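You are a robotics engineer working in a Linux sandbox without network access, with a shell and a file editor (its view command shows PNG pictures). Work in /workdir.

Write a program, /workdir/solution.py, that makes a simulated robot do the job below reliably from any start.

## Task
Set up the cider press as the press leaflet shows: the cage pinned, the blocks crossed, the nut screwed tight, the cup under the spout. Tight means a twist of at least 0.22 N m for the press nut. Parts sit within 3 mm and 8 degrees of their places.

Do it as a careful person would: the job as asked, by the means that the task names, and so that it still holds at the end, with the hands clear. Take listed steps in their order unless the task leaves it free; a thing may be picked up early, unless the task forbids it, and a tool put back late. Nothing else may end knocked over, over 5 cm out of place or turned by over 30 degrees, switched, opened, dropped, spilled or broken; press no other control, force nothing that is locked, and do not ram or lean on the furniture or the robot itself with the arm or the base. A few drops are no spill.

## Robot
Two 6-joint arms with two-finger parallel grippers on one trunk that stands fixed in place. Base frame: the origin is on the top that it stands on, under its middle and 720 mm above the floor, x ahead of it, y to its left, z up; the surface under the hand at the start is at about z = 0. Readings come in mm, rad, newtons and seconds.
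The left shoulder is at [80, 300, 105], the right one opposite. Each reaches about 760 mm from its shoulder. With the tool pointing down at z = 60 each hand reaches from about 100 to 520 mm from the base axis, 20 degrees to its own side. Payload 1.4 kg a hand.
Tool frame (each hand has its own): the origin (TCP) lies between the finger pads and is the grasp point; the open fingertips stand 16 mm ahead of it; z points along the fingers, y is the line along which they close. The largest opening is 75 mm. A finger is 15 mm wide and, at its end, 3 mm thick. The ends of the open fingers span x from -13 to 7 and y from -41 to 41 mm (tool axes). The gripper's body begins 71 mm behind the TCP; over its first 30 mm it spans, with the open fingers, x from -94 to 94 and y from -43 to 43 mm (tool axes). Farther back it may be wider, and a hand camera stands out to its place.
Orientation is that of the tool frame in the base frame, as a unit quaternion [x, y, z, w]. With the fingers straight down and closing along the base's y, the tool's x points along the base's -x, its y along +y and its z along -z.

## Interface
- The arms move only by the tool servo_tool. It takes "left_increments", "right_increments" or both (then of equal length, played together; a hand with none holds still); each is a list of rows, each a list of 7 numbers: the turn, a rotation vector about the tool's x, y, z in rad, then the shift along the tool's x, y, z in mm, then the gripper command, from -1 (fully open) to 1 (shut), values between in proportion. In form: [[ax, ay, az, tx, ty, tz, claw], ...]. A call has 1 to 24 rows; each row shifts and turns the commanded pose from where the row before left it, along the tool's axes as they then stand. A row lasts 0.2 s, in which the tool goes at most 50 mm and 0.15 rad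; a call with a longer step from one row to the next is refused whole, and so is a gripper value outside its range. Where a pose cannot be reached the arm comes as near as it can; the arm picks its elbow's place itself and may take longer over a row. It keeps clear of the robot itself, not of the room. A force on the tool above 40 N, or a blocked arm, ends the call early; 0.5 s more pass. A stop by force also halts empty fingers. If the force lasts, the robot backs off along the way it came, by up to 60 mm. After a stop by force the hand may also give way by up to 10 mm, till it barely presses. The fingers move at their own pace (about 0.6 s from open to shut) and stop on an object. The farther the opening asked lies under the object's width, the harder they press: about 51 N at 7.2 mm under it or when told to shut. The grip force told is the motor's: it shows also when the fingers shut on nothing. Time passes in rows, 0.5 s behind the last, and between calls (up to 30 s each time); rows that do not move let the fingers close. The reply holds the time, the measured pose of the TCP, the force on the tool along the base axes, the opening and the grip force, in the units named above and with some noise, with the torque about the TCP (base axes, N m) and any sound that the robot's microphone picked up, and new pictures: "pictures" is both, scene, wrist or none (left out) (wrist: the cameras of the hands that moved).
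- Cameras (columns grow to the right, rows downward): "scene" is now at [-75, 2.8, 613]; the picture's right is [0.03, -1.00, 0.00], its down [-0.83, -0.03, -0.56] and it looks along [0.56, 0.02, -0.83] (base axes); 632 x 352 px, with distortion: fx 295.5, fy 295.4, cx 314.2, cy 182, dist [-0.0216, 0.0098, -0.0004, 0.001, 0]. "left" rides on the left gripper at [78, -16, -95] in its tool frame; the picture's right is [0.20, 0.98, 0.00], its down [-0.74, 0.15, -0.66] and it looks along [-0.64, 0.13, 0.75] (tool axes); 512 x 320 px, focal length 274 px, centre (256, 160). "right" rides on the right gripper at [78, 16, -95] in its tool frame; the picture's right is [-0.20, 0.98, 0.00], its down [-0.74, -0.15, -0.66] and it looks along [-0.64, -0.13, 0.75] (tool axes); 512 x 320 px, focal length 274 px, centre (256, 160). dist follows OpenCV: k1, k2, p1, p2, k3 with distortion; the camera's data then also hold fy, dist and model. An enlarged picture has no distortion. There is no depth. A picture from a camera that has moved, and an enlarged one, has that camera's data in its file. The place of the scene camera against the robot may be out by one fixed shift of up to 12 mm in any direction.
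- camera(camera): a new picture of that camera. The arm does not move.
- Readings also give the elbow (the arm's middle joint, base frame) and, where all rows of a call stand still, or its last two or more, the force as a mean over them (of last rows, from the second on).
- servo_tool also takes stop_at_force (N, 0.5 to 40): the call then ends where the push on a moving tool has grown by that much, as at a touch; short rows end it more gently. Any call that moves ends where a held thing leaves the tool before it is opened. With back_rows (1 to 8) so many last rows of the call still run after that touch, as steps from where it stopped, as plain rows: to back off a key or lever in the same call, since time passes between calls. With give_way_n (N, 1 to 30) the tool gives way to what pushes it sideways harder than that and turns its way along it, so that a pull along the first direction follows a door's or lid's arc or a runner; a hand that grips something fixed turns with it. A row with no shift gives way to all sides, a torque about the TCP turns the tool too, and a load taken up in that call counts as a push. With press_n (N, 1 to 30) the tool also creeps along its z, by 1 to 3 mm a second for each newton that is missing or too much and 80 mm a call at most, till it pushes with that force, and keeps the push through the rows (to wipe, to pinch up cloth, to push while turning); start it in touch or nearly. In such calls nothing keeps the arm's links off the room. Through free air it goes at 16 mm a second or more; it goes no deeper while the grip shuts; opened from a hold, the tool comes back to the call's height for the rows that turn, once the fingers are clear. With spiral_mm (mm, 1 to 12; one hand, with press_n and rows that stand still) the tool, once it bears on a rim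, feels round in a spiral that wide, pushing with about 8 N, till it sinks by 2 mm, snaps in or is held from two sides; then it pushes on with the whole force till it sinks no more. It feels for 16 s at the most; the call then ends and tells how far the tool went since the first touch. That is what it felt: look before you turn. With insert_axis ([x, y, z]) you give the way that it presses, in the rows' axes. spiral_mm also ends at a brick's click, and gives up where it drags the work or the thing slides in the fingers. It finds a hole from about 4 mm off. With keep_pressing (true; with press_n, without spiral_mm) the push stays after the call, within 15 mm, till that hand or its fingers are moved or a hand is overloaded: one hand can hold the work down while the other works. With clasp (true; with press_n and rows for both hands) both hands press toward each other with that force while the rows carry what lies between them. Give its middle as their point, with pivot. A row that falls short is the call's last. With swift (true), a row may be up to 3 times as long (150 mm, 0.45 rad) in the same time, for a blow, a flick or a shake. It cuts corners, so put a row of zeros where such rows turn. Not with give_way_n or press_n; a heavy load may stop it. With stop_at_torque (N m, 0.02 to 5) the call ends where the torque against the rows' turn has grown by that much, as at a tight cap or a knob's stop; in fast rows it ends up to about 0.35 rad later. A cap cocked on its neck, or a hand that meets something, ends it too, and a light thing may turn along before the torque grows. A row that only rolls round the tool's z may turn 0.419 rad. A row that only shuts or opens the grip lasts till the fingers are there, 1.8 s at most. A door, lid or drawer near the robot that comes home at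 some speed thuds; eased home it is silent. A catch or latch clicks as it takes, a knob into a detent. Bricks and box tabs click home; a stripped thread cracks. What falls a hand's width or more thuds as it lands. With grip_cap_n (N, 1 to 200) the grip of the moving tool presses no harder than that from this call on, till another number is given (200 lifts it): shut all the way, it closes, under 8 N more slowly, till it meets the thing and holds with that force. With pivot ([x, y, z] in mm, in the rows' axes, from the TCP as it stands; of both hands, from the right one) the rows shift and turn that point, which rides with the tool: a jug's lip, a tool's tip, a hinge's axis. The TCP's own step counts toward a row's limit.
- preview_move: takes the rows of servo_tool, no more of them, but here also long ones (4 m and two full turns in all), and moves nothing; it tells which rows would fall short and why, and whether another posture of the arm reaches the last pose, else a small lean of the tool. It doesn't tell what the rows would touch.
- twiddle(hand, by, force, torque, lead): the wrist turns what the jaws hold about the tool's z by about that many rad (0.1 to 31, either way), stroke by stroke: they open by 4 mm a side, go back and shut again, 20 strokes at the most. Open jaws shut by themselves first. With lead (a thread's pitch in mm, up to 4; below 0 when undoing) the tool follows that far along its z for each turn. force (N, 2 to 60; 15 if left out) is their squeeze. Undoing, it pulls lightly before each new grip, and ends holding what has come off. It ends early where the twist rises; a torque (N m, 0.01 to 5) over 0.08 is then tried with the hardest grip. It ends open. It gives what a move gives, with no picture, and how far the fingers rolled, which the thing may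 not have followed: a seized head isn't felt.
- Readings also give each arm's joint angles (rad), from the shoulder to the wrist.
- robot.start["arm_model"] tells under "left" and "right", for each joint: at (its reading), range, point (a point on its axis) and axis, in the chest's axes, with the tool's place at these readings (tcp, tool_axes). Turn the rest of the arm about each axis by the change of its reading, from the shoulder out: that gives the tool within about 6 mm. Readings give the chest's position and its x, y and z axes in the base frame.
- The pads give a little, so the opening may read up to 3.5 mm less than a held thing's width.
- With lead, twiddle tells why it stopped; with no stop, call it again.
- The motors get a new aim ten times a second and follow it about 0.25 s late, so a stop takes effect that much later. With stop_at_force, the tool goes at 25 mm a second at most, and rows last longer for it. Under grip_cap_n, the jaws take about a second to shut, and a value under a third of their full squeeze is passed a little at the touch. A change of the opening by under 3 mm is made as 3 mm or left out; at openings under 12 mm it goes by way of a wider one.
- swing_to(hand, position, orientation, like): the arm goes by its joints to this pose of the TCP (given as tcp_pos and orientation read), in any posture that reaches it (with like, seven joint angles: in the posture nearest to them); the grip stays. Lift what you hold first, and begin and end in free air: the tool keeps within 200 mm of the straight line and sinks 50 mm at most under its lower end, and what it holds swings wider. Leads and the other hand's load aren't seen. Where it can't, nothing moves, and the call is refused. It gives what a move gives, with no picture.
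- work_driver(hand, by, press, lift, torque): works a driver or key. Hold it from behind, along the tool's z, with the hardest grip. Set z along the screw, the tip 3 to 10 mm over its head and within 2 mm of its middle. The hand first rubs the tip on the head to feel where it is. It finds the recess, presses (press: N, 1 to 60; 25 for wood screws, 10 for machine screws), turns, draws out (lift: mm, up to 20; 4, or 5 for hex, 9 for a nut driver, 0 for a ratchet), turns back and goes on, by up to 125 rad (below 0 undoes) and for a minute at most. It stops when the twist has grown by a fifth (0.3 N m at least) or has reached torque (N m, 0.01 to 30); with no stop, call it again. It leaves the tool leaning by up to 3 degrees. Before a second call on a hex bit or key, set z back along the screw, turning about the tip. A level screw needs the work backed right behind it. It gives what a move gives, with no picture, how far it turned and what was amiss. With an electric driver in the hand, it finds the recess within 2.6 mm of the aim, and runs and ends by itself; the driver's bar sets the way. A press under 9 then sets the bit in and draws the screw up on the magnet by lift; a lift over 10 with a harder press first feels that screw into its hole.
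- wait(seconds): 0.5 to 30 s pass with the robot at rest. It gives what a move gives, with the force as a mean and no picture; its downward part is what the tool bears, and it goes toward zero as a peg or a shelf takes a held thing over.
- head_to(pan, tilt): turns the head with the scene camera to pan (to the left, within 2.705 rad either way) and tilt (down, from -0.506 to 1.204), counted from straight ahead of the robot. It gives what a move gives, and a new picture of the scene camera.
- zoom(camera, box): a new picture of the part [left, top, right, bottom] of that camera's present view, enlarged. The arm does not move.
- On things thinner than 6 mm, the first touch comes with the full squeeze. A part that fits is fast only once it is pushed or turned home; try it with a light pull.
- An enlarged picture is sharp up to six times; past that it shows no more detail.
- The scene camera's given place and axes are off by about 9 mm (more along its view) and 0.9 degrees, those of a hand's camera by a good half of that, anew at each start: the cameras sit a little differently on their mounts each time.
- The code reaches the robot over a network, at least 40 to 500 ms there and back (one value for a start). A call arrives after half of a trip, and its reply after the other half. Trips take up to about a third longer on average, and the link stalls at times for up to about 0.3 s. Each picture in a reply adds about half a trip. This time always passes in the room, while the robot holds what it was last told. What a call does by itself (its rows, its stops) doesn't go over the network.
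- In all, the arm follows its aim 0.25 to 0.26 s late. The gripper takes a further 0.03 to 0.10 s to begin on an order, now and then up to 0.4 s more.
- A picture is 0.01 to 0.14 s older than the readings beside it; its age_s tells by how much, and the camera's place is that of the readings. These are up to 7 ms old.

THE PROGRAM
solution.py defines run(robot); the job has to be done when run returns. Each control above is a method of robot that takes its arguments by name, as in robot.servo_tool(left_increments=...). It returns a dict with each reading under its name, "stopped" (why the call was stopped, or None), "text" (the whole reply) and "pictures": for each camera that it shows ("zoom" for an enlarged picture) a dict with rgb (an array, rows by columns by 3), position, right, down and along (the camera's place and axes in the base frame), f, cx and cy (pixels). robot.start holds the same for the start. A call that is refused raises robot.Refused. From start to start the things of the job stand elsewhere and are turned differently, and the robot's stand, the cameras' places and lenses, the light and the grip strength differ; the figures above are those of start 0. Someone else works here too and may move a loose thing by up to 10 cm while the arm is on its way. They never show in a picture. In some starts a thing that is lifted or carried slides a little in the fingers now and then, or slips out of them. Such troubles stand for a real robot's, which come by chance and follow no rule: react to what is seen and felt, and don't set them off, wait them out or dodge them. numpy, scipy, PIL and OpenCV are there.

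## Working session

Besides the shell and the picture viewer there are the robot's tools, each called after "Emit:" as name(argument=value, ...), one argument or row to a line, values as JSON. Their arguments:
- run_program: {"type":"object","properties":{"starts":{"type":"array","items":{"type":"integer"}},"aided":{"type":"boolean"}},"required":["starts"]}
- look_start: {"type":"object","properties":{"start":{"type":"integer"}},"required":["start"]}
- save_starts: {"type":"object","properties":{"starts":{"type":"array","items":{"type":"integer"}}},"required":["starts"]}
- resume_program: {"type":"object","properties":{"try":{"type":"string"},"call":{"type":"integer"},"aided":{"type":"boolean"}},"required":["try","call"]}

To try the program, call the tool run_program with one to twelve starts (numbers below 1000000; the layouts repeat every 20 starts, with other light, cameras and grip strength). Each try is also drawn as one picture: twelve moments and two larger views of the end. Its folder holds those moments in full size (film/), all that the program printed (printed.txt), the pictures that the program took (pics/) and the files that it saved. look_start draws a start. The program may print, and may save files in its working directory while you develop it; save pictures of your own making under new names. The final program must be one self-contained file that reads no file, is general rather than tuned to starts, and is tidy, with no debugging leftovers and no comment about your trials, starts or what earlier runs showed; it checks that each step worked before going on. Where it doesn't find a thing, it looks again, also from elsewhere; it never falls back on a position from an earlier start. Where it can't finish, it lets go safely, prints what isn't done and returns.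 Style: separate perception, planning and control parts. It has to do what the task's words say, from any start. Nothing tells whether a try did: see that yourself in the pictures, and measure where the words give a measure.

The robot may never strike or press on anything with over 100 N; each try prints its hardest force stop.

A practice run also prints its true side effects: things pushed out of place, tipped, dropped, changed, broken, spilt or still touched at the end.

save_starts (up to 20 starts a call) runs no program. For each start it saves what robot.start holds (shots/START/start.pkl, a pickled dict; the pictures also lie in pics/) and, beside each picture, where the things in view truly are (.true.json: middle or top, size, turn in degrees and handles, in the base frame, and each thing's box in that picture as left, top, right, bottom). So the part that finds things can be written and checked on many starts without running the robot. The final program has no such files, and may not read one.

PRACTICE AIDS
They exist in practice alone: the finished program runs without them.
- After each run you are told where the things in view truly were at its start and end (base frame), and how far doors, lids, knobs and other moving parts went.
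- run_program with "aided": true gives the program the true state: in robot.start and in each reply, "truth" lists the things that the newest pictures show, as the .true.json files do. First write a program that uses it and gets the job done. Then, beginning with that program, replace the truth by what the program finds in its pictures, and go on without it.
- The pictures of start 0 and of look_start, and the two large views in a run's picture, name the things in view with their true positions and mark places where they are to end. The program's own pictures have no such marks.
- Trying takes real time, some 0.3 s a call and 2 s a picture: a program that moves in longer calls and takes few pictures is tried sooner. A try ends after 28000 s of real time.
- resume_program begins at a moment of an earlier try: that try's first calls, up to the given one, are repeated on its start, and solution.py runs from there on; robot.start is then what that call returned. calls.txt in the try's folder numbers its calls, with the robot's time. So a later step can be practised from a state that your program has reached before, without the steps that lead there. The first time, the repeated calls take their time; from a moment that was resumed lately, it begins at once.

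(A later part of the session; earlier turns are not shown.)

```bash
cd /workdir; cat src/j_job.py
```

```text
# ======================================================================================
# The job
# ======================================================================================

MOST_TRIES, MOST_TROUBLES, MOST_NUT_MOVES = 7, 16, 24


class Job:
    def __init__(self, robot):
        self.world = World(robot.start)
        self.watcher, self.planner, self.arms = Watcher(robot, self.world), Planner(self.world), Arms(robot, self.world)
        self.skills = Skills(self.world, self.watcher, self.planner, self.arms)
        self.steps, self.tight, self.visited = leaflet_steps(), False, []

    # ---- finding things

    def begin(self):
        """Finds the things with the head; then each hand's camera looks at them, which ties the arms to the head."""
        world, watcher = self.world, self.watcher
        for hand in SIDE:
            watcher.calibrate(Picture(self.arms.readings["pictures"][hand], hand))
        self.skills.unfold()
        watcher.aim_head()
        watcher.survey()
        for hand in SIDE:
            own = [world.centre(t) for t in world.of_kind(*PARTS) if (world.centre(t)[1] > 0) == (hand == "left")]
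            views = [(np.median(own, axis=0), 370)] if own else []
            for point, distance in views + [(world.centre(press), 330) for press in world.of_kind(PRESS)]:
                picture = self.skills.look_from(hand, point, distance)
                if picture:
                    watcher.calibrate(picture)
                    watcher.observe(picture, most=10)
        self.look_round(PRESS, *PARTS)

    def look_round(self, *kinds):
        """While things of these kinds are missing, the hands look wherever the head does not see, at new places first."""
        watcher, tried = self.watcher, []
        while set(kinds) & set(watcher.missing()) and len(tried) < 12:
            spots = np.array([p for p in watcher.unseen if all(norm(p - other) > 90 for other in tried)])
            if not len(spots):
                return
            visits = np.array([sum(norm(p - other) < 90 for other in self.visited) for p in spots])
            point = spots[np.argmax((np.linalg.norm(spots[:, None] - spots, axis=-1) < 110).sum(1) - 10 * visits)]
            tried.append(point)
            self.visited.append(point)
            if picture := self.skills.look_from("left" if point[1] > 0 else "right", point):
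                watcher.observe(picture)
                watcher.search(picture, (point[:2] - 150, point[:2] + 150))

    def look_for(self, kind):
        """Looks for things of a kind on the table, and also on the press if one has fallen."""
        self.skills.park()
        self.watcher.survey()
        for press in self.world.of_kind(PRESS) if kind in self.watcher.fallen and kind in self.watcher.missing() else ():
            self.watcher.search_fall(self.world.centre(press))
        self.look_round(kind)

    def look_again(self, kind):
        """Looks for the things of a kind, doubting the loose ones more each time, and at each of those from near by."""
        for thing in self.loose(kind):
            thing.evidence -= 0.06
            thing.doubted = thing.evidence < GOOD_FIND
        self.look_for(kind)
        for thing in self.loose(kind):
            centre = self.world.centre(thing)
            if picture := self.skills.look_from("left" if centre[1] > 0 else "right", centre, 280):
                self.watcher.observe(picture, [thing])

    def review(self):
        """With the arms out of the way, looks closely at the press and at all that is in place."""
        world, press = self.world, self.press()
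        self.skills.park()
        if cup := self.occupant(self.steps[-1]):
            world.loosen(cup, 2.0)
            self.watcher.zoom_on(world.centre(cup) + [20, 0, 0], 60, [press, cup])
        self.watcher.zoom_on(apply(world.pose(press), [-30, 0, 110]), 130, [press, *filter(None, map(self.occupant, self.steps))])
        for step in self.steps:
            thing = self.occupant(step)
            if thing and not thing.seated and step.kind not in (PIN, NUT):
                off, lean = abs(self.height(thing) - step.place[2, 3]), tilt(world.pose(thing))
                if off < 2.8 and lean < 0.05 or (step.kind is CUP and off < 6 and lean < 0.1):
                    world.seat(thing, press, step.place[2, 3])

    # ---- what is where

    def press(self):
        if not self.world.of_kind(PRESS):
            raise Trouble("the press is not found")
        return self.world.of_kind(PRESS)[0]

    def height(self, thing):
        return (inv(self.world.pose(self.press())) @ self.world.pose(thing))[2, 3]

    def goal(self, step):
        """A part's place. The second half goes by the first. A pin goes by the eyes; once in them it draws the cage along."""
        world, T = self.world, self.world.pose(self.press()) @ step.place
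        if step.kind is HIGH_HALF and (low := self.occupant(self.steps[0])):
            return pose([*(0.7 * world.pose(low) + 0.3 * T)[:2, 3], T[2, 3]], rz(heading(world.pose(low)) + np.pi))
        if step.kind is PIN and all(halves := self.halves()) and all(norm((world.pose(p) - T)[:3, 3]) > 13 for p in world.of_kind(PIN)):
            eyes = [apply(world.pose(half), [side * step.place[0, 3], 0, 56]) for half, side in zip(halves, (1, -1))]
            return pose([*(0.35 * eyes[0] + 0.65 * eyes[1])[:2], T[2, 3]], T[:3, :3])
        return T

    def occupant(self, step):
        """The thing that is at a step's place, well or badly; None if there is none."""
        goal = self.world.pose(self.press()) @ step.place
        for thing in self.world.of_kind(step.kind):
            sideways, upward, angle = step.misfit(self.world.pose(thing), goal)
            if not (thing.lost or thing.hand) and sideways < 16 and -14 < upward < 32 and angle < 0.6:
                return thing

    def halves(self):
        return [self.occupant(step) for step in self.steps if step.kind in HALVES]

    def loose(self, kind):
        placed = [self.occupant(step) for step in self.steps if step.kind is kind]
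        return [thing for thing in self.world.of_kind(kind) if not thing.lost and thing not in placed]

    def in_place(self, step):
        """Tells whether a step is done. A part that has just been put down is held to closer limits than the task's."""
        thing = self.occupant(step)
        if not thing or step.kind is NUT:
            return bool(thing) and self.tight and abs(self.height(thing) - NUT_SEAT) < 3
        sideways, upward, angle = step.misfit(self.world.pose(thing), self.goal(step))
        share = 0.95 if step.kind in GUIDED or self.covers(step) else np.clip(0.45 + 0.15 * step.tries, 0.8 * step.passed, 0.95)
        fits = sideways < (5 if step.kind in GUIDED else 3 * share) and abs(upward) < 3 + 2 * step.passed and angle < 0.14 * share
        step.passed |= fits
        return fits

    def covers(self, step):
        """The steps whose parts lie on top of this one's, the highest first."""
        return [other for other in reversed(self.steps) if other.lies_on(step) and self.occupant(other)]

    def locked(self, step):
        """The pins hold the cage, and the nut holds the stack."""
        holders = [s for s in self.steps if s.kind is (PIN if step.kind in HALVES else NUT if step.kind in STACKED else None)]
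        return bool(holders) and all(map(self.occupant, holders))

    def next_step(self):
        """The first step that is not done. A part that lies about right is left so once its tries are spent."""
        for step in self.steps:
            if not (self.in_place(step) or self.locked(step) or (step.tries == MOST_TRIES and self.occupant(step))):
                return step

    def way(self, step):
        """The shifts by which a part comes to its place. A lid has to pass both the spindle and the cage."""
        goal, aside = self.goal(step), np.zeros(3)
        if step.kind is LID and all(halves := self.halves()):
            aside[:2] = 0.5 * np.mean([(self.world.pose(half) - goal)[:2, 3] for half in halves], axis=0)
        return step.way @ goal[:3, :3].T + aside

    def landmarks(self, step):
        """The press, and the parts that a step's part has to fit between."""
        kinds = HALVES + (LID,) if step.kind is LID else HALVES if step.kind in HALVES + (PIN,) else ()
        return [self.press(), *filter(None, (self.occupant(s) for s in self.steps if s.kind in kinds and s is not step))]

    def site(self, step, thing, way=None, turned=None):
        return Site(self.planner, thing, lambda: self.goal(step), self.way(step) if way is None else way, RELEASE_ROOM,
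                    turned or step.spins, self.landmarks(step))

    # ---- doing a step

    def plan(self, step):
        """The best way to bring a part to a step's place. One that lies on the press comes first."""
        world, planner, there = self.world, self.planner, self.occupant(step)
        picks = [planner.pick_site(there, self.way(step))] if there else map(planner.pick_site, self.loose(step.kind))
        axis, plans = world.pose(self.press())[:2, 3], [planner.bringing(pick, self.site(step, pick.thing)) for pick in picks]
        return min(filter(None, plans), default=None,
                   key=lambda plan: plan.cost - 10 * (norm(world.centre(plan.thing)[:2] - axis) < 105))

    def pull_near(self, kind):
        for thing in self.loose(kind) if kind is not PIN else ():
            if how := self.planner.drag(thing):
                return self.skills.drag(thing, *how)

    def dare_more(self, _):
        self.planner.least_room = SCANT_ROOM

    def make_room(self):
        """Parts that lie so near the press that it would bar the hand once it is built up are moved away first."""
        world, planner, press = self.world, self.planner, self.world.pose(self.press())
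        for kind, step in {step.kind: step for step in self.steps[2:]}.items():
            ahead = [s.kind.shape.solids.at(press @ s.place) for s in self.steps[:self.steps.index(step)]]
            for thing in self.loose(kind):
                if norm((world.centre(thing) - press[:3, 3])[:2]) < 290 and not planner.taking(planner.pick_site(thing, ahead=ahead), 3.5):
                    if plan := planner.transfer(planner.pick_site(thing), self.site(step, thing), ahead):
                        self.skills.take(plan)
                        self.skills.put(planner.spot_site(thing, plan.spot, RELEASE_ROOM), surely=False)

    def bring(self, step):
        """Takes a part, anew from a spot on the table if no one grip will do, and puts it in its place."""
        skills = self.skills
        for _ in range(5):
            self.planner.least_room = USUAL_ROOM
            plan = self.plan(step)
            for remedy in (self.look_again, self.pull_near, self.dare_more, self.pull_near):
                if not plan:
                    remedy(step.kind)
                    plan = self.plan(step)
            if not plan:
                raise Trouble(f"no {step.kind.name} is found within reach")
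            skills.take(plan)
            if plan.spot is None:
                return skills.put(self.site(step, plan.thing))
            skills.put(self.planner.spot_site(plan.thing, plan.spot, RELEASE_ROOM), surely=False)
            if tilt(plan.spot) > 0.1:
                plan.thing.fallen = True
                self.recover()
        raise Trouble(f"no grip on the {step.kind.name} suits its place")

    def take_up(self, thing, way):
        plan = self.planner.taking(self.planner.pick_site(thing, way))
        if not plan:
            raise Trouble(f"the fingers cannot get at the {thing.kind.name}")
        self.skills.take(plan)

    def adjust(self, step, thing):
        """Lifts a part a little and puts it right."""
        self.take_up(thing, [3 * UP])
        return self.skills.put(self.site(step, thing, [3 * UP], [step.nearest_spin(self.world.pose(thing), self.goal(step))]))

    def screw(self, step, nut):
        """Runs the nut down till about a turn is left, and does the rest in a grip, which does not push the press."""
        def turns_left():
            return (min(self.height(nut), THREAD_START - PITCH * nut.turns) - NUT_SEAT) / PITCH

        self.watcher.find_turn(nut, [self.watcher.scene_picture(self.world.centre(nut), 65)])
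        for _ in range(MOST_NUT_MOVES):
            if turns_left() > 1.5:
                self.skills.stir(nut, 2 * np.pi * min(turns_left() - 0.85, 3.0), self.landmarks(step))
            elif self.skills.stroke(nut, self.landmarks(step)):
                self.tight = True
                return
        raise Trouble("the nut does not seat")

    def do(self, step):
        thing = self.occupant(step)
        sideways, upward, angle = step.misfit(self.world.pose(thing), self.goal(step)) if thing else (np.inf,) * 3
        if step.kind is NUT and thing and (thing.turns or (sideways < 3 and upward < 3 and angle < 0.12)):
            return self.screw(step, thing)
        for other in self.covers(step):
            if cover := self.occupant(other):
                other.passed = False
                self.take_up(cover, self.way(other))
                self.skills.set_down(cover)
        near = sideways < 8 and abs(upward) < 3 and step.kind not in (PIN, NUT)
        if not (self.adjust(step, thing) if near else self.bring(step)):
            raise Trouble(f"{step.name} does not show in its place")

    def recover(self):
        """Gets the hands free and clear, and looks at everything anew."""
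        world, skills, watcher = self.world, self.skills, self.watcher
        for hand in SIDE:
            skills.withdraw(hand)
            if self.arms.load[hand]:
                skills.set_down(self.arms.load[hand])
        skills.park()
        world.jolt(1.0, 0.02)
        for thing in [thing for thing in world.things if thing.fallen]:
            world.things.remove(thing)
            watcher.fallen.add(thing.kind)
            watcher.search_fall(world.centre(thing))
        watcher.survey()

    def advance(self):
        """Does the first step that is not done. Tells whether there is more to do."""
        if not self.world.of_kind(PRESS):
            self.look_for(PRESS)
        self.review()
        step = self.next_step()
        if not step or step.tries == MOST_TRIES:
            return False
        if step is self.steps[0]:
            self.make_room()
        unsure = any(thing.evidence < GOOD_FIND for thing in self.loose(step.kind))
        if step.tries in ((1, 3, 5) if unsure else (2, 4)) and not self.occupant(step):
            self.look_again(step.kind)
        step.tries, step.passed = step.tries + 1, False
        self.do(step)
        return True

    def leave(self):
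        """Lets go of whatever is still held, as low as the hand gets, and takes the hands clear."""
        for hand in SIDE:
            if self.arms.load[hand]:
                thing = self.arms.load[hand]
                drop = apply(self.world.pose(thing), thing.shape.hull)[:, 2].min()
                self.arms.glide(hand, [shifted(self.world.tool(hand), -drop * UP)], SLOW, stop_at_force=8)
                self.arms.release(hand, self.arms.width[hand] + PICK_ROOM)
                self.skills.withdraw(hand)
        self.skills.park()

    def report(self):
        found = self.world.of_kind(PRESS)
        left = [step.name for step in self.steps if not (found and self.in_place(step))]
        print("Not done: " + ", ".join(left) + "." if left else "The press is set up.")

    def run(self):
        action, troubles = self.begin, 0
        while action and troubles < MOST_TROUBLES:
            try:
                action = None if action() is False else self.advance
            except Trouble as trouble:
                print(f"Trouble: {trouble}.")
                action, troubles = self.recover, troubles + 1
        try:
            self.leave()
        except Trouble as trouble:
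            print(f"Trouble: {trouble}.")
        self.report()


def run(robot):
    Job(robot).run()
```

```bash
cd /workdir; cat src/f_watch.py
```

```text
# ======================================================================================
# Perception: taking pictures, following known things and finding missing ones
# ======================================================================================

REACHES = np.array([[40, -700], [680, 700]])
SPOTS = np.array([[x, y, 15.0] for x in range(100, 600, 40) for y in range(-660, 661, 40)])
MODEL_ERROR = {LEAFLET: 3.0, CAGE_BOARD: 1.2, BLOCK_BOARD: 2.5, CUP: 0.4}
GOOD_MATCH = 0.42
LIKELY_FIND, FAIR_FIND, GOOD_FIND = 0.48, 0.56, 0.64


class Watcher:
    def __init__(self, robot, world):
        self.robot, self.world = robot, world
        self.scene = robot.start["pictures"]["scene"]
        self.unseen, self.fallen = SPOTS, set()

    # ---- pictures

    def aim_head(self):
        self.scene = self.robot.head_to(pan=0.0, tilt=1.0)["pictures"]["scene"]

    def zoom(self, middle, half_width):
        height, width = self.scene["rgb"].shape[:2]
        half = np.array([1, height / width]) * min(half_width, width / 2)
        middle = np.clip(middle, half, [width, height] - half)
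        return self.robot.zoom(camera="scene", box=[float(v) for v in (*(middle - half), *(middle + half))])["pictures"]["zoom"]

    def scene_picture(self, point, radius):
        """An enlarged view of a ball round a point."""
        view = Picture(self.scene, "scene")
        middle, depth = view.project(self.world.eye(view), point)
        return Picture(self.zoom(middle, max(1.8 * radius * view.f / depth, view.width / 12)), "scene")

    def table_picture(self):
        height, width = self.scene["rgb"].shape[:2]
        middle, f = np.array([width, height]) / 2, self.scene["f"]
        spots = [(u * wide, v) for v, wide in ((-0.3, 0.85), (0.13, 1)) for u in (-0.68, 0.68, 0)]
        return merged_picture([self.zoom(middle, width / 2)] + [self.zoom(middle + f * np.array(s), 0.44 * f) for s in spots])

    def hand_picture(self, hand):
        picture = Picture(self.robot.camera(camera=hand)["pictures"][hand], hand)
        self.world.take_picture(picture)
        return picture

    def robot_blockers(self, picture):
        world, own = self.world, picture.camera
        if own == "scene":
            return [(world.robot_solids(), 2 + max(world.doubt(hand) for hand in SIDE) / 2)]
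        return [(fingers_shape(world.gap[own]).solids.at(world.tool(own)), 1.5),
                (world.robot_solids([hand for hand in SIDE if hand != own]), 6)]

    # ---- following known things

    def calibrate(self, picture):
        """The fingers in a hand's own picture tell how the camera sits on the hand."""
        world, hand = self.world, picture.camera
        eye, tool = world.eye(picture), world.tool(hand)
        terms = [((hand, "mount"), -adjoint(inv(tool) @ eye))]
        fit = Fit(fingers_shape(world.gap[hand]), tool, picture, eye, world.filter.spread(terms) + variances(0.3, 0.002))
        if fit.match > GOOD_MATCH:
            world.measure(terms, fit, picture, 0.3)

    def anchor(self, picture):
        """The arms' feet in the head's picture tell how that camera stands to the arms."""
        world, eye = self.world, self.world.eye(picture)
        terms = [(key, -J) for key, J in world.eye_terms(picture)]
        fit = Fit(FEET, np.eye(4), picture, eye, world.filter.spread(terms), self.robot_blockers(picture))
        if fit.match > GOOD_MATCH:
            world.measure(terms, fit, picture, 0.6)

    def find_table(self, picture):
        world, cov, blockers = self.world, variances([15, 15, 2], [0.003, 0.003, 0.02]), self.robot_blockers(picture)
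        guesses = [shifted(world.table, [x, y, 0]) for x, y in itertools.product(range(-120, 121, 40), repeat=2)]
        fit = max((Fit(TABLE, T, picture, world.eye(picture), cov, blockers, shifts=False) for T in guesses), key=lambda f: f.match)
        if fit.match > GOOD_MATCH:
            world.table = pose(fit.pose[:3, 3] * [1, 1, 0], rz(heading(fit.pose)))

    def observe(self, picture, focus=(), most=5):
        """Corrects the estimate by a picture. Returns the things that it clearly shows; marks those that it lacks."""
        world, robot = self.world, self.robot_blockers(picture)
        eye, size = world.eye(picture), {}
        for thing in (thing for thing in world.things if not thing.lost):
            pixels, depth = picture.project(eye, apply(world.pose(thing), thing.shape.skin[::5]))
            inside = pixels[picture.holds(pixels) & (depth > 20)]
            if len(inside) > 2 and thing.kind is not LEAFLET:
                size[thing] = np.ptp(inside, axis=0).sum() / (4 if thing.kind in BOARDS else 1)
        others = sorted((thing for thing in size if thing not in focus and size[thing] > 45), key=lambda t: -size[t])
        chosen = others[:max(most - len(focus), 2)] + [thing for thing in focus if thing in size]
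        self.register(picture, [thing for thing in size if not thing.hand], robot)
        for thing in sorted(chosen, key=lambda t: (t in focus and not t.fitted, -size[t])):
            thing.shown = self.follow(thing, picture, robot + self.neighbours(thing, size), thing in focus)
        return [thing for thing in chosen if thing.shown]

    def neighbours(self, thing, things):
        return [(Solids.joined([self.world.solids(t) for t in things if t is not thing and not t.lost] + [STAND]), -0.3)]

    def register(self, picture, things, blockers):
        """Where the eye's place is still in doubt, all things in view are first matched as one."""
        world, eye = self.world, self.world.eye(picture)
        if not things:
            return
        anchor = min(things, key=lambda thing: norm(world.centre(thing) - apply(eye, [0, 0, 200])))
        T, terms = world.pose(anchor), world.seen_terms(anchor, picture)
        cov = world.filter.spread(terms)
        if np.trace(about(-anchor.shape.centre, cov)[:3, :3]) > 7 ** 2:
            group = Group([(thing.shape, inv(T) @ world.pose(thing)) for thing in things])
            fit = Fit(group, T, picture, eye, cov, blockers)
            if fit.match > 0.25:
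                world.measure(terms, fit, picture, 1.5)

    def leeways(self, thing, picture):
        """How far off a part may be sought, as (shift, turn). A held one is not where other things' edges would mislead."""
        if not thing.hand:
            return [(4, None)]
        hemmed = self.world.solids(thing).gap_to(self.neighbours(thing, self.world.things)[0][0], 8) < 6
        return [] if hemmed or (picture.camera == "scene" and thing.shown) else [(3, 0.12), (8, 0.3)]

    def follow(self, thing, picture, blockers, closely):
        """Fits one thing; one that is watched closely is also sought a little way off. Tells whether it shows."""
        world = self.world
        if thing.kind in PARTS:
            world.loosen(thing, 0.15)
        T, eye, terms = world.pose(thing), world.eye(picture), world.seen_terms(thing, picture)
        cov = world.filter.spread(terms) + world.slack(thing, 0.5)
        fit = Fit(thing.shape, T, picture, eye, cov, blockers)
        samples = fit.samples
        if len(samples) < 16:
            return False
        share = len(samples) / samples.in_view * samples.framed
        for wider in self.leeways(thing, picture) if closely and thing.kind in PARTS and share > 0.2 else ():
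            if fit.match < 0.62:
                again = Fit(thing.shape, T, picture, eye, cov + world.slack(thing, *wider), blockers)
                if again.match > max(fit.match + 0.1 + 0.05 * thing.fitted, 0.5):
                    thing.seated = False
                    world.loosen(thing, *wider)
                    fit = again
        if thing.kind.colour and not (thing.hand or thing.fitted or thing.kind.colour(*fit.samples.tint(picture))):
            fit.match *= 0.65
        thing.share = share
        if share > 0.3 and fit.match < 0.25:
            thing.misses += 1
            if thing.kind in PARTS and not (thing.hand or thing.turns):
                thing.lost |= share > 0.4 and (fit.match < 0.15 or not thing.fitted)
        if fit.match < GOOD_MATCH - 0.08 * (thing.kind not in PARTS) or (not closely and len(samples) < 30 and share < 0.6):
            return False
        world.measure(terms, fit, picture, MODEL_ERROR.get(thing.kind, 0.25))
        thing.misses = 0
        if closely and share > 0.65:
            self.count_staves(thing, picture, blockers)
        return True

    def count_staves(self, thing, picture, blockers):
        """A cage half looks much the same when it is turned by a stave; its eyes tell which is right."""
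        if thing.kind in HALVES and picture.camera == "scene":
            world, T, eye = self.world, self.world.pose(thing), self.world.eye(picture)
            fits = [Fit(thing.shape, T @ pose(R=rz(n * np.pi / 9)), picture, eye, world.slack(thing, 1.5), blockers, shifts=False)
                    for n in (0, 1, -1)]
            scores = [fit.match + 0.2 * mark_shows(thing.kind, fit.pose, picture, eye, blockers) for fit in fits]
            if max(scores) > scores[0] + 0.05:
                world.turn_frame(thing, inv(T) @ fits[np.argmax(scores)].pose)
                world.loosen(thing, 1.5)

    def look(self, hand, focus=()):
        return self.observe(self.hand_picture(hand), focus)

    def zoom_on(self, point, radius, focus=()):
        return self.observe(self.scene_picture(point, radius), focus)

    def sees(self, hand, thing):
        """Tells whether a hand's camera shows a thing where it is believed to be. If the arm's place is well known,
        the head's camera may stand in."""
        return thing in self.look(hand, [thing]) or (
            self.world.doubt(hand) < 2.5 and thing in self.zoom_on(self.world.centre(thing), thing.shape.radius + 25, [thing]))

    def inspect(self, hand, thing, landmarks=()):
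        """Looks at a thing from two sides, with a hand and with the head. Tells whether either shows it."""
        focus = [*landmarks, thing]
        return thing in self.look(hand, focus) + self.zoom_on(self.world.centre(thing), thing.shape.radius + 25, focus)

    def find_turn(self, thing, pictures):
        """Finds how a thing with two folds has been turned about its axis. A picture counts by how much of it it shows."""
        world, T, cov = self.world, self.world.pose(thing), variances([1.5, 1.5, 2], [0.02, 0.02, 0.12])
        fits, votes = [], []
        for picture in pictures:
            blockers = self.robot_blockers(picture) + self.neighbours(thing, world.things)
            fits.append([Fit(thing.shape, T @ pose(R=rz(a)), picture, world.eye(picture), cov, blockers, shifts=False)
                         for a in np.arange(16) * np.pi / 16])
            scores, shares = np.array([(fit.score, fit.seen * fit.samples.framed) for fit in fits[-1]]).T
            votes.append((scores - np.average(scores, weights=shares + 1e-6)) * shares)
        angle = np.sum(votes, axis=0).argmax()
        best = fits[np.argmax(votes, axis=0)[angle]][angle]
        if best.match > GOOD_MATCH and best.seen * best.samples.framed > 0.3:
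            world.turn_frame(thing, pose(R=rz(heading(inv(T) @ best.pose))))
            world.loosen(thing, 0.2, [0, 0, 0.06])

    # ---- finding missing things

    def missing(self):
        return [kind for kind in KINDS if sum(not thing.doubted for thing in self.world.of_kind(kind)) < kind.count]

    def survey(self):
        """Checks all known things in a picture of the whole table and searches it for the others."""
        world, picture = self.world, self.table_picture()
        if not world.things:
            self.anchor(picture)
            self.find_table(picture)
        world.things = [thing for thing in world.things if thing.fitted or not thing.lost]
        for thing in world.things:
            thing.lost, thing.share = False, 0.0
        shown = self.observe(picture, world.things)
        gone = [thing for thing in world.of_kind(*PARTS) if thing.lost or (thing.share > 0.4 and not thing.fitted)]
        gone += [press for press in world.of_kind(PRESS) if press.misses > 2]
        gone = [thing for thing in gone if not (thing in shown or thing.hand)]
        self.fallen |= {thing.kind for thing in gone if thing.fitted}
        world.things = [thing for thing in world.things if thing not in gone]
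        self.unseen, corners = SPOTS[world.table_room(SPOTS) > 25], apply(world.table, TABLE.hull)[:, :2]
        self.search(picture, (corners.min(0), corners.max(0)))

    def search_fall(self, point):
        """Looks round a place over which something has fallen; by the press it may lie on top of other things."""
        by_press = any(norm((self.world.pose(press)[:3, 3] - point)[:2]) < 170 for press in self.world.of_kind(PRESS))
        self.search(self.scene_picture(point * [1, 1, 0] + 50 * UP, 140), (point[:2] - 150, point[:2] + 150),
                    (0, 50, 110, 155) if by_press else (0,))

    def search(self, picture, box, floors=(0,)):
        world, eye, robot = self.world, self.world.eye(picture), self.robot_blockers(picture)
        known = [STAND] + [world.solids(thing) for thing in world.of_kind(PRESS, *PARTS)]
        box, leaflets = np.clip(box, *REACHES), [world.solids(thing) for thing in world.of_kind(LEAFLET)]
        finder = Finder(picture, eye, box, robot + [(solids, -0.3) for solids in known], self.may_lie, floors, leaflets)
        found = []
        for kinds, least, tilted in ((KINDS[:-2], GOOD_FIND, False), (KINDS, LIKELY_FIND, True)):
            for kind in kinds:
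                while kind in self.missing() and (thing := self.find(finder, kind, least, tilted)):
                    found.append(thing)
        for thing in sorted(found, key=lambda t: t.kind in PARTS):
            if len(floors) == 1 or all(norm((world.centre(thing) - world.pose(p)[:3, 3])[:2]) > 110 for p in world.of_kind(PRESS)):
                world.rest(thing)
        spots = self.unseen
        covered = ~picture.holds(picture.project(eye, spots)[0], 25) | ((spots[:, :2] < box[0]) | (spots[:, :2] > box[1])).any(1)
        for solids, margin in finder.blockers:
            covered |= solids.hide(spots, eye[:3, 3], margin + 10)
        taken = Solids.joined([STAND] + [world.solids(thing) for thing in world.of_kind(PRESS, LEAFLET)]).top_under(spots) > 0
        self.unseen = spots[covered & ~taken]

    def may_lie(self, kind, T, eye_at):
        """Tells whether a thing may be where it seems to show: on the table, apart from its like and not in another thing."""
        world, centre = self.world, apply(T, kind.shape.centre)
        ray, foot = unit(centre - eye_at), apply(T, kind.shape.hull)[:, 2].min()
        if world.table_room(centre) < -10 or any(norm(np.cross(ray, world.centre(t) - centre)) < 14 for t in world.of_kind(kind)):
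            return False
        others = [world.solids(t) for t in world.of_kind(PRESS, *PARTS) if not (t.kind is kind or t.doubted or t.lost)]
        resting = (kind.shape.solids.at(shifted(T, ray * (z - foot) / ray[2])) for z in (0, BOARD_TOP))
        return kind in self.fallen or kind not in PARTS or any(s.gap_to(Solids.joined([STAND, *others])) > -7 for s in resting)

    def find(self, finder, kind, least, tilted):
        """Adds one more thing of a kind if the picture has one; if all are there, in place of a doubted one."""
        world, picture, known = self.world, finder.picture, self.world.of_kind(kind)
        fit = finder.best(kind, tilted or kind in self.fallen, kind in self.fallen)
        rival = min(known, key=lambda thing: (not thing.doubted, thing.evidence)) if len(known) == kind.count else None
        if fit.evidence < least or (rival and fit.evidence < max(rival.evidence + 0.05, FAIR_FIND)):
            return None
        if rival:
            world.things.remove(rival)
        if kind in HALVES and not world.of_kind(*HALVES):
            kind = max(HALVES, key=lambda half: finder.mark(half, fit.pose))
        thing = world.add(kind, world.eye(picture) @ inv(finder.eye) @ fit.pose)
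        thing.evidence, thing.doubted = fit.evidence, kind in PARTS and fit.evidence < FAIR_FIND
        fit.drive = fit.drive - fit.information @ fit.twist
        world.measure(world.seen_terms(thing, picture), fit, picture, MODEL_ERROR.get(kind, 0.25))
        self.count_staves(thing, picture, finder.blockers)
        if kind not in BOARDS:
            finder.explain(kind.shape.solids.at(finder.eye @ inv(world.eye(picture)) @ world.pose(thing)))
        return thing
```

```bash
cd /workdir; cat src/h_control.py; grep -n "HOUSING\|^LINKS\|def arm_solids" -A6 src/b_shapes.py | sed -n 1,90p; cat dev/cross.py; cat dev/rec.py
```

```text
# ======================================================================================
# Control: moving the arms and the fingers
# ======================================================================================

FAST, CARRY, TURNING, STEADY, SLOW, CREEP = 44.0, 32.0, 26.0, 12.0, 5.0, 1.8  # mm a row; 330 mm count as one rad
MOST_ROWS = 24
TOUCH, CUP_SQUEEZE, FULL_SQUEEZE = 18.0, 18.0, 200.0  # N
MOST_STRAIN = 13.0  # mm; friction alone holds the tool back by less
PAD_CORNERS = PAD + np.array([[20, 0, 0], [-20, 0, 0], [0, 25, 0], [0, -25, 0]])


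def row_time(A, B, pace):
    twist = twist_between(A, B)
    return max(norm(twist[:3]), 330 * norm(twist[3:])) / pace


def paced(start, legs):
    """Poses a row apart, through legs (pose, pace), starting and ending gently. Also gives the legs left over."""
    poses, times = [start], [0.0]
    while legs and times[-1] < MOST_ROWS - 6:
        T, pace = legs[0]
        time, left = row_time(poses[-1], T, pace), MOST_ROWS - 4 - times[-1]
        poses.append(T if time <= left else moved(poses[-1], twist_between(poses[-1], T) * left / time))
        times.append(times[-1] + min(time, left) + 1e-9)
        legs = legs[1:] if time <= left else legs
    ramp = min(2.5, times[-1] / 2)
    middles = np.arange(math.ceil(times[-1] + ramp + 0.2)) + 0.5
    speeds = np.minimum(np.minimum(middles, middles[::-1]), max(ramp, 0.5))
    at = np.interp(np.cumsum(speeds) / speeds.sum() * times[-1], times, np.arange(len(times))).clip(max=len(times) - 1 - 1e-9)
    return [moved(poses[int(a)], twist_between(poses[int(a)], poses[int(a) + 1]) * (a % 1)) for a in at], legs


class Arms:
    def __init__(self, robot, world):
        self.robot, self.world, self.readings = robot, world, robot.start
        self.claw = {hand: -1.0 for hand in SIDE}
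        self.load = {hand: None for hand in SIDE}
        self.width = {hand: 0.0 for hand in SIDE}
        self.borne = {hand: (0.0, PAD) for hand in SIDE}  # the weight that the command allows for, and where it hangs
        self.aim = dict(world.read)  # where the tool would be if nothing had held it back since it went through free air
        self.short = False  # the last call ended at a row that the arm could not reach

    def play(self, hand, poses, bear=True, **options):
        """Sends the arm from the first pose through the others, one a row. Tells whether it was stopped."""
        thing, first = self.load[hand], braced(hand, poses[0], *self.borne[hand])
        middle = apply(self.world.filter.value[thing], thing.shape.centre) if thing else PAD
        self.borne[hand] = (thing.kind.weight if thing and bear else 0.0, middle)
        self.aim[hand] = self.aim[hand] @ inv(poses[0]) @ poses[-1]
        poses = [first] + [braced(hand, T, *self.borne[hand]) for T in poses[1:]]
        twists = [twist_between(A, B) for A, B in zip(poses, poses[1:])]
        rows = [[*map(float, twist[3:]), *map(float, twist[:3]), self.claw[hand]] for twist in twists]
        try:
            self.readings = self.robot.servo_tool(**{hand + "_increments": rows}, **options)
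        except self.robot.Refused as refusal:
            raise Trouble(f"a move was refused ({refusal})")
        self.world.take(self.readings)
        width, stopped, self.short = self.width[hand], self.readings["stopped"] or "", "out of reach" in self.readings["text"]
        if stopped or self.short:
            self.aim[hand] = self.world.read[hand]
        if thing and ("left the tool" in stopped or self.world.gap[hand] < max(width - 7, width / 2)):
            self.unload(hand)
            thing.fallen = True
            raise Trouble(f"the {thing.kind.name} slipped out of the fingers")
        return bool(stopped)

    def follow(self, hand, legs, **options):
        """Moves the tool through legs (pose as the arm reads it, pace). Tells whether it was stopped."""
        poses = [self.world.read[hand]]
        while legs:
            start = poses[-1]
            poses, legs = paced(start, legs)
            if self.play(hand, [start] + poses, **options):
                return True
            if self.short:
                break
        return False

    def travel(self, hand, route):
        top, world = CARRY if self.load[hand] else FAST, self.world
        legs = [(forward(hand, world.joints_to_read(hand, forward(hand, q)).clip(JOINT_LOW + 0.04, JOINT_HIGH - 0.04)),
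                 np.clip(top * room, STEADY, top)) for q, room in route]
        stopped = self.follow(hand, legs)
        self.aim[hand] = world.read[hand]
        if stopped or (legs and norm((world.read[hand] - legs[-1][0])[:3, 3]) > 30):
            raise Trouble("the arm was stopped on its way")

    def strain(self, hand):
        """How far the tool is held back, sideways or downward."""
        return norm(np.minimum((self.aim[hand] - self.world.read[hand])[:3, 3], [np.inf, np.inf, 0]))

    def relax(self, hand):
        """Takes back what the arm presses against something."""
        if self.strain(hand) > MOST_STRAIN / 2:
            self.play(hand, [self.aim[hand]] + paced(self.aim[hand], [(self.world.read[hand], STEADY)])[0])
            self.aim[hand] = self.world.read[hand]

    def glide(self, hand, poses, pace=STEADY, **options):
        """Moves the tool straight through true poses. Tells whether it was stopped."""
        return self.follow(hand, [(self.world.pose_to_read(hand, T), pace) for T in poses], **options)

    def offsets(self, hand, T):
        """How the corners of the load, or else of the pads, are shifted from where this tool pose has them."""
        thing = self.load[hand]
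        points = apply(self.world.filter.value[thing], thing.shape.hull) if thing else PAD_CORNERS
        return apply(self.world.tool(hand), points) - apply(T, points)

    def miss(self, hand, T, height=0.5):
        """The usual size of those shifts; height counts by the given share."""
        return math.sqrt(((self.offsets(hand, T) * [1, 1, height]) ** 2).sum(1).mean())

    def above(self, hand, T):
        return self.offsets(hand, T)[:, 2].mean()

    def settle(self, hand, T, within, most=9.0):
        """The joints are soft, so what is left of a move is made up for; in all by `most`, in case something is in
        the way. Tells whether the tool has about got there."""
        for n in range(4):
            tool = self.world.tool(hand)
            better = moved(tool, twist_between(tool, T) * (0.75 if n else 1.0))
            most -= math.sqrt((self.offsets(hand, better).clip([-np.inf, -np.inf, 0]) ** 2).sum(1).mean())
            if self.miss(hand, T) <= within + 0.15 * n or most < 0 or self.strain(hand) > MOST_STRAIN:
                break
            self.glide(hand, [better], SLOW)
        return self.miss(hand, T) < within + 2

    def set_gap(self, hand, gap):
        self.claw[hand] = float(np.clip(1 - gap / 37.5, -1, 1))

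    def move_fingers(self, hand, gap, **options):
        self.set_gap(hand, gap)
        self.play(hand, [self.world.read[hand]] * 2, **options)

    def shut(self, hand, grip, squeeze):
        """Shuts the fingers. Tells whether they stop as far apart as the grip has it."""
        self.move_fingers(hand, 0, grip_cap_n=squeeze)
        return -5 < self.world.gap[hand] - grip.width < 3.5

    def take_load(self, hand, thing, grip):
        self.world.attach(thing, hand, grip.tool)
        self.load[hand], self.width[hand] = thing, grip.width

    def grip(self, hand):
        """How the hand holds its load now."""
        return Grip(inv(self.world.filter.value[self.load[hand]]), self.width[hand])

    def unload(self, hand):
        self.world.detach(self.load[hand])
        self.load[hand] = None

    def hand_over(self, hand):
        """Lets the ground take over the load's weight."""
        if self.borne[hand][0]:
            self.play(hand, [self.world.read[hand]] * 3, bear=False)

    def release(self, hand, gap):
        self.hand_over(hand)
        self.unload(hand)
        self.move_fingers(hand, gap)
404:LINKS, HOUSING = link_solids(), housing_solids()
405-TABLE, FEET, STAND = table_shape(), feet_shape(), stand_solids()
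406-
407-
408-def fingers_shape(gap):
409-    return Group([(FINGERS[side], pose([0, side * gap / 2, 0])) for side in (1, -1)])
410-
--
417:def arm_solids(hand, q):
418:    return Solids.joined([link.at(F) for link, F in zip([HOUSING, *LINKS[1:]], link_frames(hand, q))])
419-
420-
421-class Kind:
422-    """A sort of thing.
423-
424-    weight: in N, where it bends the arm; folds: how often it looks the same in a full turn (0: it is round);
from show import *
import glob
def pick(S,k): return Solids(S.corners[k],S.planes[k],S.centres[k],S.radii[k],0*S.slack[k])
def gaps(r,h):
    o='left' if h=='right' else 'right'
    q=inverse(h,read_pose(r,h)); qo=inverse(o,read_pose(r,o))
    if q is None or qo is None: return None
    G=gripper_solids(h,round(r[h+'_finger_gap'])).at(read_pose(r,h)); G=pick(G,slice(None)); A=pick(arm_solids(h,q),slice(1,None))
    H=pick(LINKS[0].at(link_frames(o,qo)[0]),slice(None)); O=pick(arm_solids(o,qo),slice(1,None))
    return [G.gap_to(H,150),A.gap_to(H,150),min(G.gap_to(O,150),A.gap_to(O,150)),G.gap_to(pick(STAND,slice(0,4)),150),A.gap_to(pick(STAND,slice(4,6)),150),G.gap_to(pick(STAND,slice(4,6)),150)]
rows=[]
for f in sorted(glob.glob('/workdir/runs/0[12][0-5]_*/log.pkl')):
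    run=f.split('/')[-2]
    if run[:3] not in('014','015','020','021','022'): continue
    LOG,EV=load(run); bad={e['call'] for e in EV if e['tag'][0]=='!'}
    for i,(n,kw,r) in enumerate(LOG):
        for h in SIDE:
            if h+'_increments' in kw and 'refused' not in r and r[h+'_tcp_pos'][1]*SIDE[h]<-60 and r[h+'_tcp_pos'][0]<270 and r[h+'_tcp_pos'][2]<70:
                g=gaps(r,h)
                if g and (kw.get('grip_cap_n') or i in bad): rows.append((run,i,h[0],v(r[h+'_tcp_pos']),v(g),'BAD' if i in bad else '',min(g)))
for r in sorted(rows,key=lambda r:r[-1])[:26]: print(*r[:-1])
# ---- practice add-on: watchdog + recorder
import signal, pickle, time, traceback
LOG = []; EVENTS = []; STATE = {'calls': 0, 'job': None, 'depth': 0}
class Recorder:
    def __init__(self, robot):
        self.robot, self.start, self.Refused = robot, robot.start, robot.Refused
        LOG.append(('start', {}, self.strip(robot.start)))
    def strip(self, r):
        e = {k: v for k, v in r.items() if k not in ('pictures', 'text')}
        e['pictures'] = {c: {k: v for k, v in p.items() if k != 'rgb'} for c, p in r.get('pictures', {}).items()}
        if r.get('stopped') or any(w in r.get('text', '') for w in ('sound', 'heard', 'microphone')): e['text'] = r.get('text')
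        return e
    def __getattr__(self, name):
        def call(**kw):
            STATE['calls'] += 1
            try: r = getattr(self.robot, name)(**kw)
            except self.Refused as e:
                LOG.append((name, kw, {'refused': str(e)})); raise
            LOG.append((name, kw, self.strip(r))); return r
        return call
def snapshot():
    w = STATE['job'].world
    return [(t.kind.name, w.pose(t), t.hand, t.lost, t.fitted, t.turns, t.fallen) for t in w.things]
def note(tag, **data):
    EVENTS.append(dict(tag=tag, call=STATE['calls'], **data))
def label_of(a):
    out = []
    for x in a:
        x = getattr(x, 'thing', x)
        out.append(x if isinstance(x, str) else str(getattr(x, 'name', None) or getattr(getattr(x, 'kind', None), 'name', '')))
    return ' '.join(filter(None, out))
def traced(cls, name):
    inner = getattr(cls, name)
    def outer(self, *a, **k):
        t = time.process_time(); label = label_of(a)
        if a and isinstance(a[0], Transfer): label += ' %s %.1f%s' % (a[0].hand, a[0].cost, ' via' * (a[0].spot is not None))
        note('>' + name, label=label)
        try: return inner(self, *a, **k)
        except Trouble as e: note('!' + name, label=str(e)); raise
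        finally: note('<' + name, label=label, cpu=time.process_time() - t)
    setattr(cls, name, outer)
def pack(x):
    w = STATE['job'].world
    if isinstance(x, Thing): return {'thing': w.things.index(x) if x in w.things else None}
    if isinstance(x, Picture): return {'picture': x.camera}
    return type(x)(map(pack, x)) if isinstance(x, (list, tuple)) else x
def logged(cls, name):
    inner = getattr(cls, name)
    def outer(self, *a, **k):
        top = not STATE['depth'] and STATE['job']
        if top: e = dict(tag='op', op=name, args=pack(a), kw=k, before=snapshot(), fallen=[x.name for x in STATE['job'].watcher.fallen])
        STATE['depth'] += 1
        try: r = inner(self, *a, **k)
        finally: STATE['depth'] -= 1
        if top:
            w = STATE['job'].world
            EVENTS.append(dict(e, call=STATE['calls'], after=snapshot(), result=pack(r), tools={h: w.tool(h) for h in SIDE}, joints={h: w.filter.value[h, 'joints'].copy() for h in SIDE}, feet={h: w.filter.value[h, 'foot'].copy() for h in SIDE},
                               eye=next((w.eye(x) for x in a if isinstance(x, Picture)), w.eye(Picture(self.scene, 'scene')) if name == 'survey' else None)))
        return r
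    setattr(cls, name, outer)
def recorded(robot, main, limit=10500):
    def boom(*a): raise RuntimeError('watchdog')
    signal.signal(signal.SIGALRM, boom); signal.alarm(limit)
    for name in ('begin', 'do', 'recover', 'look_for', 'look_again', 'screw', 'adjust', 'review', 'make_room', 'leave'): traced(Job, name)
    for name in ('take', 'lower', 'land', 'let_go', 'drag', 'stir', 'stroke', 'set_down', 'withdraw'): traced(Skills, name)
    for name in ('observe', 'calibrate', 'survey', 'search', 'find_turn'): logged(Watcher, name)
    for name in ('turn_frame', 'attach', 'detach', 'jolt', 'loosen', 'seat'): logged(World, name)
    try:
        STATE['job'] = job = Job(Recorder(robot)); main(job)
    except Exception: print(traceback.format_exc()[-700:])
    signal.alarm(0)
    pickle.dump((LOG, EVENTS), open('log.pkl', 'wb'))
def start_id(robot):
    return {295.5: 0, 276.4: 1, 238.8: 2, 282.9: 3, 229.6: 4, 272.0: 5, 234.1: 6, 251.2: 7, 238.6: 8, 248.5: 9, 271.7: 10, 229.5: 11, 240.0: 12, 230.0: 13, 253.5: 14, 244.6: 15, 296.8: 16, 221.0: 17, 282.1: 18, 275.8: 19}.get(round(robot.start['pictures']['scene']['f'], 1), -1)
def run(robot):
    recorded(robot, lambda job: job.run())
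```

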